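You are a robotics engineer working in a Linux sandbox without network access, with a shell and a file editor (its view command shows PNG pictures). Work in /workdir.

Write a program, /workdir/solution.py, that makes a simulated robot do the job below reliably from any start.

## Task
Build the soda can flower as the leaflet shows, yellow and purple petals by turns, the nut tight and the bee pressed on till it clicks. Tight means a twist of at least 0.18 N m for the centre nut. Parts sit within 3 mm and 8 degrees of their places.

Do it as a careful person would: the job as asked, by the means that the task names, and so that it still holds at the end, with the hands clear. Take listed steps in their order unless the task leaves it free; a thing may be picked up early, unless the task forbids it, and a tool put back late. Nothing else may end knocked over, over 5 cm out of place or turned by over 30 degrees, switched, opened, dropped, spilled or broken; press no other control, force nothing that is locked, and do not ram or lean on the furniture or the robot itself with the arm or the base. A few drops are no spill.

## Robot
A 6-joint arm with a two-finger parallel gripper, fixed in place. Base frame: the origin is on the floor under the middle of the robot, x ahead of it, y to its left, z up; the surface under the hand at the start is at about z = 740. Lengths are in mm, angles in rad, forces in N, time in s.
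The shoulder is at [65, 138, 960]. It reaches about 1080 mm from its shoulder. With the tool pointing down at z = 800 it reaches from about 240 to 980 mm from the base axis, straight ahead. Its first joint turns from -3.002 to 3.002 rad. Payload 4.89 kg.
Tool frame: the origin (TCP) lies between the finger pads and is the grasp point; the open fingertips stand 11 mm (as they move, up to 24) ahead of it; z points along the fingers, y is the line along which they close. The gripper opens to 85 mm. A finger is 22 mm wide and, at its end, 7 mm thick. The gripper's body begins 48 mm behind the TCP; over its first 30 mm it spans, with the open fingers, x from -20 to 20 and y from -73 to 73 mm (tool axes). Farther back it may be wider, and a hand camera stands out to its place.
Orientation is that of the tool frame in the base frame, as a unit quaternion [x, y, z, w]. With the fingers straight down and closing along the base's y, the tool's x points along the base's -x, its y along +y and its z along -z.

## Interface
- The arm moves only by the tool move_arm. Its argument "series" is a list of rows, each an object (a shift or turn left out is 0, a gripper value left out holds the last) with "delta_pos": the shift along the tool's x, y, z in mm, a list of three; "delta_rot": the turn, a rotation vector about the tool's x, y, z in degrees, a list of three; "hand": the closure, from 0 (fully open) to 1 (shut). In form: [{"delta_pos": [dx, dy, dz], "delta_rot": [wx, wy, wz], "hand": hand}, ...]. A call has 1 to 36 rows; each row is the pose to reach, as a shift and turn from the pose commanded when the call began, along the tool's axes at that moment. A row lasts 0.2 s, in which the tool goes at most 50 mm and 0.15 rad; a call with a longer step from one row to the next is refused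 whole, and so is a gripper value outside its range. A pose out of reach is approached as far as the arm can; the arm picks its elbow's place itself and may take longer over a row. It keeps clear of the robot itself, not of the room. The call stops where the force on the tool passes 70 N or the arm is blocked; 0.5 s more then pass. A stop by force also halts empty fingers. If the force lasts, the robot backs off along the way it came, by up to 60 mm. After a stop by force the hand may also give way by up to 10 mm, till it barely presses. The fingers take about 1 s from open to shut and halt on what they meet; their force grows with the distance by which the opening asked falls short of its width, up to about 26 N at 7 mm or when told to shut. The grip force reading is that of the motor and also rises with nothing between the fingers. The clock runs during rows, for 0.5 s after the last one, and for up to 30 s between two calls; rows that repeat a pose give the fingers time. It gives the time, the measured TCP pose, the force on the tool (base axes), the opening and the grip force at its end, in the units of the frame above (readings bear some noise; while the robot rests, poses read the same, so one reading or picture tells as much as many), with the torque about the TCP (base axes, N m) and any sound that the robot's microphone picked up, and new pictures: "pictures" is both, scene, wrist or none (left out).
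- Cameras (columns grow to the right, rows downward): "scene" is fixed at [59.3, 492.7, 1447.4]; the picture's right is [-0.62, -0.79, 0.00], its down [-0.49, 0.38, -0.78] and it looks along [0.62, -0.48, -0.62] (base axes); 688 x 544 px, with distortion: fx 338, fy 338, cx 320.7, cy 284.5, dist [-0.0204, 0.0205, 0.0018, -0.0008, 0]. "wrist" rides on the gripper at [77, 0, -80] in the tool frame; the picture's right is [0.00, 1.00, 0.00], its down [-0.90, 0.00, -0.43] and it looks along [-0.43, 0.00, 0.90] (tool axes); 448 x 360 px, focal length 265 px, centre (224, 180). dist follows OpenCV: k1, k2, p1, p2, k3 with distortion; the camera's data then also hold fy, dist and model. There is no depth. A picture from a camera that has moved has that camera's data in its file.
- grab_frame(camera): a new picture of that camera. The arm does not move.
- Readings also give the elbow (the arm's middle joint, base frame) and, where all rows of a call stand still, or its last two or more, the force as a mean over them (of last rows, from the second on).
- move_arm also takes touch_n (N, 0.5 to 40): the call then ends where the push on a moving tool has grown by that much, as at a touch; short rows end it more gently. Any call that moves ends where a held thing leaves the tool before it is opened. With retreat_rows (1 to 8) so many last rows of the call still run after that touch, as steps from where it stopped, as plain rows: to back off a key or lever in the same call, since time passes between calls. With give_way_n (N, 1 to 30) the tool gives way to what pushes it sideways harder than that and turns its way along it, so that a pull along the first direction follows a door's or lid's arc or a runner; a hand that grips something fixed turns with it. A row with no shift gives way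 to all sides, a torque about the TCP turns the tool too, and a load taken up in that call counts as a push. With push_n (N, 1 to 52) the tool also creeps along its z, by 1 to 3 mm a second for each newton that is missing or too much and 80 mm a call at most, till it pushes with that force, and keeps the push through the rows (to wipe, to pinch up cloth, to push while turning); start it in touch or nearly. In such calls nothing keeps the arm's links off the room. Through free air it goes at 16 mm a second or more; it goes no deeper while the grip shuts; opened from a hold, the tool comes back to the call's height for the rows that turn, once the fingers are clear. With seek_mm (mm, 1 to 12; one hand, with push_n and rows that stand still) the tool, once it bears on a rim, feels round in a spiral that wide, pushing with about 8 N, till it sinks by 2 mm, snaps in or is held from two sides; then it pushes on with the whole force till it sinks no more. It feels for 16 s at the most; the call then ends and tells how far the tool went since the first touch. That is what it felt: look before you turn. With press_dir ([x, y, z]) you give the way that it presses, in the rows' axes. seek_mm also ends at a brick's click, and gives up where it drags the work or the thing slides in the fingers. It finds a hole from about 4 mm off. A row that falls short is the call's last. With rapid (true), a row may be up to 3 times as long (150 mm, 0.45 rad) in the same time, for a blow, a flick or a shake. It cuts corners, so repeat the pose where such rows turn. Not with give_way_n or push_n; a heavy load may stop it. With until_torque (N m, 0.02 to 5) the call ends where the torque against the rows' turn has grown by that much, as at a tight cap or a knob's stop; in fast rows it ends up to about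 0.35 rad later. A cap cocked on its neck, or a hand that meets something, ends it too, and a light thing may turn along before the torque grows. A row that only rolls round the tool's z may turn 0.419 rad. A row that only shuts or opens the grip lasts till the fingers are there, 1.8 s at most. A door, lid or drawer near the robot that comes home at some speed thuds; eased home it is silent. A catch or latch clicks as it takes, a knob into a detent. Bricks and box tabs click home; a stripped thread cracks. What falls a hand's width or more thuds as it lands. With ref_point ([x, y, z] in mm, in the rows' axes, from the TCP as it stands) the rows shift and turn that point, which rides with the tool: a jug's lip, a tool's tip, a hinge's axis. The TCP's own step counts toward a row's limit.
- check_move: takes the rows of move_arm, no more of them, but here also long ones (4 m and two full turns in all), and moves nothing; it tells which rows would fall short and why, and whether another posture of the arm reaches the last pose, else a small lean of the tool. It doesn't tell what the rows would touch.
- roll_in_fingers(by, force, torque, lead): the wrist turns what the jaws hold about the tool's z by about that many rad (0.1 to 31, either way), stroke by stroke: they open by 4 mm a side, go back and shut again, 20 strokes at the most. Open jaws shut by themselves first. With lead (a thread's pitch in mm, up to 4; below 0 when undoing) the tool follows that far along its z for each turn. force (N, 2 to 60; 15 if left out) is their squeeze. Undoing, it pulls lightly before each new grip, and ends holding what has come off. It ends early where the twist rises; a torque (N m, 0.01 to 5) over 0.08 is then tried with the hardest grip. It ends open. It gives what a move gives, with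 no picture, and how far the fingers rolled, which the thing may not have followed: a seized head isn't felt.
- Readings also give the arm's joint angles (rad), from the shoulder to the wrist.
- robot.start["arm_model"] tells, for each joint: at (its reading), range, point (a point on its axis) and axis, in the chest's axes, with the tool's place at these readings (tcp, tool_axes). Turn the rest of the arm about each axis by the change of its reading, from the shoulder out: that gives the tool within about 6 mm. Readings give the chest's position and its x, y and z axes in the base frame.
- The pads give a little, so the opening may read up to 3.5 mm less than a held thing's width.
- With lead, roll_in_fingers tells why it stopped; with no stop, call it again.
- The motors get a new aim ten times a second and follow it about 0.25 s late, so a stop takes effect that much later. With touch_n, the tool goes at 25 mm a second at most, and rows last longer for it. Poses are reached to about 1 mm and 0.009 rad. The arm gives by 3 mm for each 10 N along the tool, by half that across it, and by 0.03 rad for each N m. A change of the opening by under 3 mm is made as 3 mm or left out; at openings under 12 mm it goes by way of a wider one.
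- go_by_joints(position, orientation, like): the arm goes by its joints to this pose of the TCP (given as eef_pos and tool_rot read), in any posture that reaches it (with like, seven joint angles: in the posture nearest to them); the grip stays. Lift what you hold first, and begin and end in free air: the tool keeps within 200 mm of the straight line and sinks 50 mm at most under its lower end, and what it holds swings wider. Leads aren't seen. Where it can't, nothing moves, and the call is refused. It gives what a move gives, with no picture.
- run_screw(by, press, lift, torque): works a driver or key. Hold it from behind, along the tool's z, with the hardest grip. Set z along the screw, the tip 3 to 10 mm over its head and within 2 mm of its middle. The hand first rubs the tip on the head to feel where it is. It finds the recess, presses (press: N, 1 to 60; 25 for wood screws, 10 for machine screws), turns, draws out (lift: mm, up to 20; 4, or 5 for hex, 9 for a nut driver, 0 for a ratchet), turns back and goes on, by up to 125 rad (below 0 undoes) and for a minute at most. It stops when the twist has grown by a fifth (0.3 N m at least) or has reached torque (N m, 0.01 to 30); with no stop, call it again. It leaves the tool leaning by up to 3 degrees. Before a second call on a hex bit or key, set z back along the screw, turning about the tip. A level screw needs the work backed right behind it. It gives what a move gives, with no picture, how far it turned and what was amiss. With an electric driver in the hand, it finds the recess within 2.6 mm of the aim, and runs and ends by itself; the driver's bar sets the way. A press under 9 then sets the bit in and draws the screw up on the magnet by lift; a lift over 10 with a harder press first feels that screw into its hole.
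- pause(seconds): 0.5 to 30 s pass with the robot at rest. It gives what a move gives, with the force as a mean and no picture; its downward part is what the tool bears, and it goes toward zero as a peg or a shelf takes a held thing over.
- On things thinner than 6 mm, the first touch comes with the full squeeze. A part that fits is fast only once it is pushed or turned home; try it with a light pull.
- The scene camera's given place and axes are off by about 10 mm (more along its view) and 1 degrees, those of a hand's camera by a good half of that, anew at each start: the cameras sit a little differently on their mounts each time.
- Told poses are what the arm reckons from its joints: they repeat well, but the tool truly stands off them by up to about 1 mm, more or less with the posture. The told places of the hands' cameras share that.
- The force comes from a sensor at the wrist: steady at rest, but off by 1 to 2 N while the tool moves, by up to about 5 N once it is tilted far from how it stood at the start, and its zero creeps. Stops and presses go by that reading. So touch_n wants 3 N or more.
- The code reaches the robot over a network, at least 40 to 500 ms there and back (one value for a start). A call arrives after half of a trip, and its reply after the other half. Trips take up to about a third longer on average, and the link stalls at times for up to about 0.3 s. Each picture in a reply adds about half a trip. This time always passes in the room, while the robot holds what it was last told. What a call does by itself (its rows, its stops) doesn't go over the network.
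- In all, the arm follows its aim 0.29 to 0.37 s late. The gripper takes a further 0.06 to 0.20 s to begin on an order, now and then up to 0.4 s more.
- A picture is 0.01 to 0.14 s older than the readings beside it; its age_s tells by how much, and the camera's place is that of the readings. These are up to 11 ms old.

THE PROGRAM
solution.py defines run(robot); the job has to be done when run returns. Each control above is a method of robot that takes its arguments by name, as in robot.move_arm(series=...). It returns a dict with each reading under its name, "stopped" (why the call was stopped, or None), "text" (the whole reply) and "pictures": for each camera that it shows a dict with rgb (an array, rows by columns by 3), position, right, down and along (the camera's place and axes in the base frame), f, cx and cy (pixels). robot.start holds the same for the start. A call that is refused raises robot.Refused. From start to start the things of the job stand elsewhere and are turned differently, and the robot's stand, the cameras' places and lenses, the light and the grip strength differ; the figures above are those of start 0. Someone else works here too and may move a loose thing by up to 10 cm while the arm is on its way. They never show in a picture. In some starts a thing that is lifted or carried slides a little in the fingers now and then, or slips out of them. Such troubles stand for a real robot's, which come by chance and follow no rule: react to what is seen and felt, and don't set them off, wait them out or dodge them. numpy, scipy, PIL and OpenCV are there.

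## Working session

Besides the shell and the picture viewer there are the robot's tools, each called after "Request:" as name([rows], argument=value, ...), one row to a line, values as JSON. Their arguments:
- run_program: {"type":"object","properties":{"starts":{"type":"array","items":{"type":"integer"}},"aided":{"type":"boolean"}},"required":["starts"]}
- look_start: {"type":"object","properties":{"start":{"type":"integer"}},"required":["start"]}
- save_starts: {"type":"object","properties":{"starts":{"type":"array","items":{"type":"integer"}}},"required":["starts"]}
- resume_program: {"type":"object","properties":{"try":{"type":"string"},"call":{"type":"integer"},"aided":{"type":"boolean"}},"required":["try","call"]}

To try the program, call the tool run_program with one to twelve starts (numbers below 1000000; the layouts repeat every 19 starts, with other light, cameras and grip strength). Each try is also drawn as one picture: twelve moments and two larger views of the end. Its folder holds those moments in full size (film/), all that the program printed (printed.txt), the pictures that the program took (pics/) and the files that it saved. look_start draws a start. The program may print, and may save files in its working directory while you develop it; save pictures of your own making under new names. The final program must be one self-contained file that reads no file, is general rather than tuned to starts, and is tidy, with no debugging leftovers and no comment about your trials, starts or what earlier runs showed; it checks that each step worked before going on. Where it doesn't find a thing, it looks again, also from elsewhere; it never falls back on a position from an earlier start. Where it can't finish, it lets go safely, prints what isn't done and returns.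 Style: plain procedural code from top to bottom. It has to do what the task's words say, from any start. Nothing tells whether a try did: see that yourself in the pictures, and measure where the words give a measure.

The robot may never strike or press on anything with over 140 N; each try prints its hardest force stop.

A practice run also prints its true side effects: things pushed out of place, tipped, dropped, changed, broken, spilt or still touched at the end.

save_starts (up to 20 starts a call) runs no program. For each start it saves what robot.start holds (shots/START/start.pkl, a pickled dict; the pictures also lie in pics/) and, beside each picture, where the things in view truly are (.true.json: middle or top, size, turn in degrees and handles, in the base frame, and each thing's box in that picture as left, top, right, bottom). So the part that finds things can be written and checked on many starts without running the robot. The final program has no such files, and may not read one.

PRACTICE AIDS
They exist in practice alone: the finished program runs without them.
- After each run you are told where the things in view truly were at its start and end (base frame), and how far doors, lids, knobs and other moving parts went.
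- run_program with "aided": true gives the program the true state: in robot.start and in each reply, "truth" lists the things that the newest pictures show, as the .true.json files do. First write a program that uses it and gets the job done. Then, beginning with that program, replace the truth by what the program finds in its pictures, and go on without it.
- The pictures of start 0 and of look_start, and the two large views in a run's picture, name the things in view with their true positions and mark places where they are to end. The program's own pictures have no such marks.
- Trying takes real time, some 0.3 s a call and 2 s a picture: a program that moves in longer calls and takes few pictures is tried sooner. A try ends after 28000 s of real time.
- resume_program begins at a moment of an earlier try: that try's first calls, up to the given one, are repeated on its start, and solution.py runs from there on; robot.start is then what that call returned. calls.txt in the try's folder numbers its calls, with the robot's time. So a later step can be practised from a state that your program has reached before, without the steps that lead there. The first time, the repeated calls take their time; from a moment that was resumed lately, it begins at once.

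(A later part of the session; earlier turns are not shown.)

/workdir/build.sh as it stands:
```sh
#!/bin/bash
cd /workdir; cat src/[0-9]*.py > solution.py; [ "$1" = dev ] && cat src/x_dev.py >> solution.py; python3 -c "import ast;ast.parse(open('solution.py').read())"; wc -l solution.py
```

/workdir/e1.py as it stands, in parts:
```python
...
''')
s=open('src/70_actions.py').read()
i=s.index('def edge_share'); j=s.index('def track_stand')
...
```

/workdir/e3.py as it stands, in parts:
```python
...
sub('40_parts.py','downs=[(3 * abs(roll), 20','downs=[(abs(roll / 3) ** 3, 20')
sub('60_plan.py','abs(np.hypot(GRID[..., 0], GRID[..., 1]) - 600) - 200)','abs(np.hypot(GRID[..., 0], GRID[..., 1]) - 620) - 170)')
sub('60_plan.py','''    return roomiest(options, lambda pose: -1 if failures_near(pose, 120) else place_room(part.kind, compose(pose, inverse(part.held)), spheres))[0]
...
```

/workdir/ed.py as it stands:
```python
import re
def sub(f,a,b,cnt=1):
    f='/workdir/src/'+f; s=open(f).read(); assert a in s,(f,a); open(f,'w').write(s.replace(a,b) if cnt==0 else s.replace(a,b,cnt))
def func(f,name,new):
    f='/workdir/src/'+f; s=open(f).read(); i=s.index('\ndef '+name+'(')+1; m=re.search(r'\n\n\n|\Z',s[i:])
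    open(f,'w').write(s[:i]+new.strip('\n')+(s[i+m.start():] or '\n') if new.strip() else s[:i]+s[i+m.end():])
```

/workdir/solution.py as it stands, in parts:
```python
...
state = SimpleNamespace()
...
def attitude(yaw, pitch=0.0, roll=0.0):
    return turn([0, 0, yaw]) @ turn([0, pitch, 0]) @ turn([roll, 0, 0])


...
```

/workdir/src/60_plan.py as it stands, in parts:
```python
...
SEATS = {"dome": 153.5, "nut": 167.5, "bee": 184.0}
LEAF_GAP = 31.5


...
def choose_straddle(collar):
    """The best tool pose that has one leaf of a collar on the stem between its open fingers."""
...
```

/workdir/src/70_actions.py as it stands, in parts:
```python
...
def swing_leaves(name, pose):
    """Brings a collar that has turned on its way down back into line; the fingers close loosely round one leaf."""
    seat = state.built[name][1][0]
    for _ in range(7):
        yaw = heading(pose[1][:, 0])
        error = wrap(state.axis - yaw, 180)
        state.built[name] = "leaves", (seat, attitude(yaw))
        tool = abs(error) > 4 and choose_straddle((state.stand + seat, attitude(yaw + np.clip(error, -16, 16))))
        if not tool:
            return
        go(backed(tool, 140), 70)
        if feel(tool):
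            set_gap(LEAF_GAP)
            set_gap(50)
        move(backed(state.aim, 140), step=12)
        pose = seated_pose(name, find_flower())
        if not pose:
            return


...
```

```bash
cd /workdir && ./build.sh; for d in runs/076_start*; do echo "== $d"; grep -E "seated leaves|straddle|TOUCH|stopped in|STEP leaves" $d/log.txt | cut -c1-130; done | head -150
```

```text
2151 solution.py
== runs/076_start0
STEP leaves68 leaves #89
    #107 244s move T (642.8 -9.2 911.8) (16 -0 0) F (1.7 -0.3 -1.1) g 18.0  stopped in row 13: the force on the tool changed by as
  seated leaves68 (642.6 -9.0 809.3)(14.8 0.1 -0.0) axis 3.8
  straddle (642.1 -9.3 808.0)(3.8 0.0 0.0) (592.2 -12.7 835.6)(3.8 -20.0 0.0)
  seated leaves68 (643.3 -8.5 807.8)(8.5 0.0 -0.2) axis 3.8
  straddle (642.8 -9.3 808.0)(3.8 0.0 0.0) (593.0 -12.6 835.6)(3.8 -20.0 0.0)
  seated leaves68 (643.3 -8.6 807.8)(8.2 0.1 -0.1) axis 3.8
  straddle (642.9 -9.3 808.0)(3.8 0.0 0.0) (593.0 -12.6 835.6)(3.8 -20.0 0.0)
  seated leaves68 (643.3 -8.3 808.1)(8.2 -0.0 -0.2) axis 3.8
  straddle (642.9 -9.0 808.0)(3.8 0.0 0.0) (593.0 -12.3 835.6)(3.8 -20.0 0.0)
  seated leaves68 (643.0 -8.5 808.0)(8.4 0.0 -0.2) axis 3.8
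  straddle (642.7 -9.2 808.0)(3.8 0.0 0.0) (592.9 -12.5 835.6)(3.8 -20.0 0.0)
  seated leaves68 (643.2 -8.4 808.1)(8.1 0.0 -0.1) axis 3.8
  straddle (642.8 -9.1 808.0)(3.8 0.0 0.0) (593.0 -12.4 835.6)(3.8 -20.0 0.0)
  seated leaves68 (643.3 -8.5 808.1)(8.1 0.0 -0.2) axis 3.8
  straddle (642.8 -9.3 808.0)(3.8 0.0 0.0) (593.0 -12.6 835.6)(3.8 -20.0 0.0)
  seated leaves68 (643.1 -8.5 808.1)(8.3 0.1 -0.1) axis 3.8
STEP leaves96 leaves #174
  seated leaves96 (642.5 -9.2 837.0)(15.9 0.0 -0.0) axis 3.8
  straddle (642.1 -9.3 836.0)(3.8 0.0 0.0) (691.9 -6.0 863.6)(3.8 20.0 -0.0)
  seated leaves96 (642.9 -9.7 835.3)(7.0 -0.1 0.1) axis 3.8
== runs/076_start1
    #31 84s move  (466.3 -184.8 877.5) (-20 22 0) F (0.8 1.4 -0.2) g 0.0  stopped in row 25: the held thing left the tool; the com
STEP leaves68 leaves #110
  seated leaves68 (755.6 24.9 808.8)(164.4 -0.0 0.1) axis 9.0
  straddle (755.2 24.7 808.0)(-179.6 0.0 0.0) (705.3 24.4 835.6)(0.4 -20.0 0.0)
  seated leaves68 (757.0 24.4 807.5)(175.8 0.0 0.1) axis 9.0
  straddle (756.6 24.4 808.0)(-171.0 0.0 0.0) (707.3 16.6 835.6)(9.0 -20.0 0.0)
  seated leaves68 (757.2 24.3 807.4)(-174.6 -0.0 0.0) axis 9.0
    #151 406s move  (654.0 -30.2 984.1) (-14 0 -0) F (0.5 0.7 0.3) g 0.0  stopped in row 13: the held thing left the tool; the com
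STEP leaves96 leaves #244
    #260 694s move T (757.6 24.9 959.8) (-136 0 -0) F (0.0 0.3 -0.7) g 18.0  stopped in row 3: the force on the tool changed by as
    #267 705s move T (759.3 26.6 961.8) (-136 1 -0) F (0.2 0.7 0.5) g 18.0  stopped in row 3: the force on the tool changed by as 
  seated leaves96 (757.7 25.8 837.1)(43.7 -0.2 -0.1) axis 9.0
  straddle (758.5 25.7 836.0)(27.7 0.0 0.0) (714.3 2.5 863.6)(27.7 -20.0 0.0)
  seated leaves96 (756.9 24.9 835.3)(30.8 0.1 -0.1) axis 9.0
  straddle (756.6 24.5 836.0)(14.8 0.0 0.0) (708.3 11.8 863.6)(14.8 -20.0 0.0)
  seated leaves96 (757.3 23.8 834.8)(10.4 -0.0 0.1) axis 9.0
== runs/076_start10
    #55 130s move T (853.7 -117.9 901.3) (-24 -1 -0) F (1.4 -0.3 -1.1) g 15.5  stopped in row 15: the force on the tool changed by
STEP leaves68 leaves #57
    #74 167s move T (854.3 -118.7 920.8) (-9 1 -0) F (0.9 -0.2 -0.7) g 18.0  stopped in row 11: the force on the tool changed by a
  seated leaves68 (853.7 -118.8 808.7)(166.6 -0.1 0.0) axis -0.1
  straddle (853.2 -118.7 808.0)(179.9 0.0 0.0) (803.2 -118.5 835.6)(-0.1 -20.0 0.0)
  seated leaves68 (854.6 -119.0 807.5)(175.2 -0.1 -0.0) axis -0.1
  straddle (854.1 -118.8 808.0)(179.9 0.0 0.0) (804.1 -118.6 835.6)(-0.1 -20.0 0.0)
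  seated leaves68 (854.5 -118.9 807.5)(177.0 -0.1 -0.0) axis -0.1
STEP leaves96 leaves #108
    #123 285s move T (850.2 -120.7 922.4) (22 -10 0) F (1.5 0.6 -0.6) g 18.0  stopped in row 10: the force on the tool changed by 
  seated leaves96 (853.5 -119.4 836.7)(-158.5 -0.1 -0.0) axis -0.1
  straddle (853.3 -119.6 836.0)(-174.5 0.0 0.0) (803.6 -124.3 863.6)(5.5 -20.0 0.0)
  seated leaves96 (854.6 -118.4 835.6)(-169.4 -0.1 0.0) axis -0.1
  straddle (854.2 -118.6 836.0)(179.9 0.0 0.0) (804.3 -118.5 863.6)(-0.1 -20.0 0.0)
  seated leaves96 (854.8 -118.4 835.2)(-176.4 -0.0 0.0) axis -0.1
== runs/076_start11
STEP leaves68 leaves #86
    #100 264s move T (474.8 -97.8 920.6) (-37 0 -0) F (3.4 -0.7 -0.4) g 17.9  stopped in row 11: the force on the tool changed by 
  seated leaves68 (474.4 -97.5 809.4)(149.8 -0.1 -0.0) axis -13.5
  straddle (473.8 -97.2 808.0)(165.8 0.0 0.0) (522.2 -109.5 835.6)(165.8 -20.0 0.0)
  seated leaves68 (475.0 -97.7 807.5)(163.9 -0.0 0.1) axis -13.5
STEP leaves96 leaves #131
STEP leaves96 leaves #153
  seated leaves96 (474.8 -98.5 836.4)(-158.6 -0.0 0.0) axis -13.5
  straddle (474.5 -98.8 836.0)(-174.6 0.0 0.0) (524.2 -94.1 863.6)(5.4 20.0 0.0)
  seated leaves96 (474.8 -98.6 835.5)(-173.9 0.0 0.0) axis -13.5
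  straddle (475.2 -98.5 836.0)(170.1 0.0 0.0) (524.3 -107.1 863.6)(-9.9 20.0 0.0)
  seated leaves96 (474.8 -98.5 834.8)(174.0 0.1 -0.0) axis -13.5
  straddle (475.1 -98.4 836.0)(166.5 0.0 0.0) (523.6 -110.1 863.6)(-13.5 20.0 -0.0)
  seated leaves96 (474.9 -98.6 835.1)(168.1 0.0 -0.0) axis -13.5
== runs/076_start15
    #51 135s move T (768.7 -91.5 898.2) (-24 -1 -0) F (0.8 -0.2 -0.6) g 15.9  stopped in row 15: the force on the tool changed by 
STEP leaves68 leaves #53
    #67 169s move T (768.2 -92.4 928.1) (7 -0 -0) F (0.6 -0.6 -0.5) g 18.0  stopped in row 9: the force on the tool changed by as 
  seated leaves68 (767.4 -92.0 808.8)(-5.2 0.1 0.0) axis -0.2
  straddle (766.9 -91.9 808.0)(-0.2 0.0 0.0) (717.0 -91.7 835.6)(-0.2 -20.0 0.0)
  seated leaves68 (768.4 -92.2 807.7)(-4.2 -0.1 -0.0) axis -0.2
STEP leaves96 leaves #92
    #107 269s move T (769.4 -91.7 895.1) (-24 -0 0) F (0.5 -1.2 0.4) g 18.0  stopped in row 15: the force on the tool changed by a
  seated leaves96 (767.8 -91.9 836.7)(143.8 0.0 -0.2) axis -0.2
  straddle (768.2 -90.7 836.0)(159.8 0.0 0.0) (721.3 -73.5 863.6)(-20.2 -20.0 0.0)
  seated leaves96 (768.9 -92.6 835.8)(154.1 0.0 -0.0) axis -0.2
  straddle (768.6 -92.3 836.0)(170.1 0.0 0.0) (719.4 -83.8 863.6)(-9.9 -20.0 0.0)
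  seated leaves96 (768.7 -92.4 835.5)(167.5 0.1 -0.0) axis -0.2
  straddle (768.4 -92.4 836.0)(179.8 0.0 0.0) (718.5 -92.2 863.6)(-0.2 -20.0 0.0)
  seated leaves96 (769.0 -92.7 835.6)(176.8 -0.0 -0.0) axis -0.2
== runs/076_start16
STEP leaves68 leaves #52
    #66 163s move T (618.1 -228.7 911.2) (-41 -0 -0) F (2.9 -3.0 -0.8) g 18.0  stopped in row 13: the force on the tool changed by
  seated leaves68 (617.5 -227.9 809.6)(139.0 -0.2 0.1) axis -17.2
  straddle (616.6 -227.8 808.0)(155.0 0.0 0.0) (571.3 -206.7 835.6)(-25.0 -20.0 0.0)
  seated leaves68 (618.5 -229.1 808.0)(151.6 -0.1 0.0) axis -17.2
  straddle (617.9 -229.0 808.0)(162.8 0.0 0.0) (570.1 -214.3 835.6)(-17.2 -20.0 0.0)
  seated leaves68 (618.8 -228.6 807.5)(167.4 -0.1 0.1) axis -17.2
  straddle (618.2 -229.2 808.0)(162.8 0.0 0.0) (570.5 -214.5 835.6)(-17.2 -20.0 0.0)
  seated leaves68 (618.5 -228.5 808.1)(166.3 -0.1 0.2) axis -17.2
STEP leaves96 leaves #108
  seated leaves96 (617.7 -228.9 836.8)(23.1 0.1 -0.0) axis -17.2
  straddle (617.4 -229.0 836.0)(7.1 0.0 0.0) (667.0 -222.8 863.6)(7.1 20.0 0.0)
  seated leaves96 (617.9 -229.8 835.8)(11.0 -0.1 0.1) axis -17.2
  straddle (618.1 -229.3 836.0)(-5.0 0.0 0.0) (667.8 -233.7 863.6)(-5.0 20.0 0.0)
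  seated leaves96 (617.7 -229.5 835.6)(-1.5 -0.0 0.0) axis -17.2
  straddle (618.0 -229.3 836.0)(-17.2 0.0 0.0) (665.7 -244.0 863.6)(-17.2 20.0 0.0)
  seated leaves96 (617.8 -228.7 835.1)(-16.8 -0.1 -0.0) axis -17.2
== runs/076_start18
    #132 428s move T (714.9 -9.8 951.7) (-7 -1 0) F (3.9 -1.3 -1.0) g 16.8  stopped in row 4: the force on the tool changed by as 
STEP leaves68 leaves #134
  seated leaves68 (715.5 -9.0 808.4)(176.3 -0.1 0.1) axis 5.4
  straddle (715.1 -9.2 808.0)(-174.6 0.0 0.0) (665.4 -13.9 835.6)(5.4 -20.0 0.0)
  seated leaves68 (716.3 -9.2 807.6)(-178.3 -0.1 0.1) axis 5.4
    #189 564s move T (715.4 -9.1 919.8) (-19 -0 -0) F (2.2 -2.1 -0.9) g 15.6  stopped in row 11: the force on the tool changed by 
STEP leaves96 leaves #191
  seated leaves96 (716.7 -8.7 835.7)(27.4 0.0 -0.0) axis 5.4
  straddle (716.6 -8.7 836.0)(11.4 0.0 0.0) (765.6 1.2 863.6)(11.4 20.0 0.0)
  seated leaves96 (715.7 -9.7 835.0)(15.6 -0.1 -0.0) axis 5.4
  straddle (715.8 -9.7 836.0)(5.4 0.0 0.0) (765.6 -5.0 863.6)(5.4 20.0 0.0)
  seated leaves96 (715.7 -10.0 834.5)(7.6 -0.1 0.0) axis 5.4
== runs/076_start2
STEP leaves68 leaves #81
    #99 239s move T (770.5 -179.5 897.2) (0 0 -0) F (1.4 1.7 -0.6) g 18.0  stopped in row 15: the force on the tool changed by as 
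  seated leaves68 (769.0 -179.3 808.6)(-158.4 -0.1 0.1) axis -6.7
  straddle (768.7 -179.9 808.0)(-174.4 0.0 0.0) (719.0 -184.8 835.6)(5.6 -20.0 0.0)
  seated leaves68 (770.5 -178.8 807.7)(-171.3 -0.1 0.2) axis -6.7
  straddle (770.1 -179.6 808.0)(173.3 0.0 0.0) (720.5 -173.8 835.6)(-6.7 -20.0 0.0)
  seated leaves68 (770.5 -178.9 807.8)(177.4 -0.0 0.1) axis -6.7
  straddle (769.9 -179.6 808.0)(173.3 0.0 0.0) (720.3 -173.7 835.6)(-6.7 -20.0 0.0)
  seated leaves68 (770.7 -179.1 807.4)(175.6 -0.1 0.1) axis -6.7
STEP leaves96 leaves #143
  seated leaves96 (769.3 -179.0 836.8)(149.1 -0.1 -0.0) axis -6.7
  straddle (769.0 -178.8 836.0)(165.1 0.0 0.0) (720.8 -165.9 863.6)(-14.9 -20.0 0.0)
  seated leaves96 (770.1 -179.8 836.0)(164.6 0.0 -0.1) axis -6.7
  straddle (769.8 -179.5 836.0)(173.3 0.0 0.0) (720.2 -173.6 863.6)(-6.7 -20.0 0.0)
  seated leaves96 (770.5 -179.9 835.6)(171.4 0.0 -0.1) axis -6.7
== runs/076_start4
STEP leaves68 leaves #54
    #68 175s move T (691.7 -144.0 913.8) (15 0 -0) F (1.9 0.9 -0.6) g 17.9  stopped in row 12: the force on the tool changed by as
  seated leaves68 (691.3 -143.9 808.9)(-164.7 -0.1 -0.0) axis -6.8
  straddle (690.8 -144.0 808.0)(179.3 0.0 0.0) (640.9 -143.4 835.6)(-0.7 -20.0 0.0)
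  seated leaves68 (692.4 -143.3 807.2)(-177.6 -0.0 0.1) axis -6.8
  straddle (691.9 -143.8 808.0)(173.2 0.0 0.0) (642.3 -137.9 835.6)(-6.8 -20.0 0.0)
  seated leaves68 (692.7 -143.2 807.5)(176.5 -0.1 0.1) axis -6.8
STEP leaves96 leaves #102
    #117 302s move T (692.0 -143.5 921.1) (-21 0 -1) F (2.6 0.1 -1.3) g 17.9  stopped in row 11: the force on the tool changed by 
  seated leaves96 (691.7 -143.0 836.8)(163.6 -0.1 0.0) axis -6.8
  straddle (691.2 -143.2 836.0)(173.2 0.0 0.0) (740.8 -149.1 863.6)(-6.8 20.0 -0.0)
  seated leaves96 (692.0 -143.2 835.1)(170.4 -0.0 0.0) axis -6.8
== runs/076_start9
    #86 262s move T (589.5 -205.0 935.5) (-41 -1 -0) F (1.2 -0.2 -0.8) g 16.9  stopped in row 7: the force on the tool changed by 
STEP leaves68 leaves #88
    #102 297s move T (589.5 -205.9 897.7) (24 -0 -0) F (1.6 -0.1 -0.5) g 17.9  stopped in row 14: the force on the tool changed by
```

```bash
cd /workdir && python3 - <<'E'
from ed import sub
sub('70_actions.py',"""        tool = abs(error) > 4 and choose_straddle((state.stand + seat, attitude(yaw + np.clip(error, -16, 16))))
""","""        stroke = np.sign(error) * min(abs(error) + LEAF_PLAY, 16)
        tool = abs(error) > 4.5 and choose_straddle((state.stand + seat, attitude(yaw + stroke)))
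""")
sub('60_plan.py',"LEAF_GAP = 31.5\n","LEAF_GAP, LEAF_PLAY = 31.5, 3.0\n")
E
./build.sh && awk 'length>138' solution.py | wc -l; sed -n '/^def swing_leaves/,/^def touch_stem/p' solution.py; grep -c -E "pickle|open\(|_log" solution.py; diff solution_075.py solution.py | grep -c '^[<>]'; rm -rf src_bak_m; cp -r src src_bak_m
```

```text
2152 solution.py
0
def swing_leaves(name, pose):
    """Brings a collar that has turned on its way down back into line; the fingers close loosely round one leaf."""
    seat = state.built[name][1][0]
    for _ in range(7):
        yaw = heading(pose[1][:, 0])
        error = wrap(state.axis - yaw, 180)
        state.built[name] = "leaves", (seat, attitude(yaw))
        stroke = np.sign(error) * min(abs(error) + LEAF_PLAY, 16)
        tool = abs(error) > 4.5 and choose_straddle((state.stand + seat, attitude(yaw + stroke)))
        if not tool:
            return
        go(backed(tool, 140), 70)
        if feel(tool):
            set_gap(LEAF_GAP)
            set_gap(50)
        move(backed(state.aim, 140), step=12)
        pose = seated_pose(name, find_flower())
        if not pose:
            return


def stack_ring(part, name, seat):
    """Slides a spacer, a collar, the hub or the dome down the stem; the fingers stay above the petals' knobs."""
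    R = thread(part, seat + 1.5, 933.5 if name == "dome" else 892)
    state.built[name] = part.kind, (seat * UP, R)
    let_go(SHAPES[part.kind].width + (6 if name == "dome" else 12), STEM_TOP + 35 - state.aim[0][2])
    pose = seated_pose(name, [take_view(state.reply)]) or next(filter(None, (seated_pose(name, [view]) for view in find_flower())), None)
    if not pose:
        del state.built[name]
        raise Setback("the " + part.kind + " is not at its place on the stem")
    if part.kind == "leaves":
        swing_leaves(name, pose)


def touch_stem(R):
0
49
```

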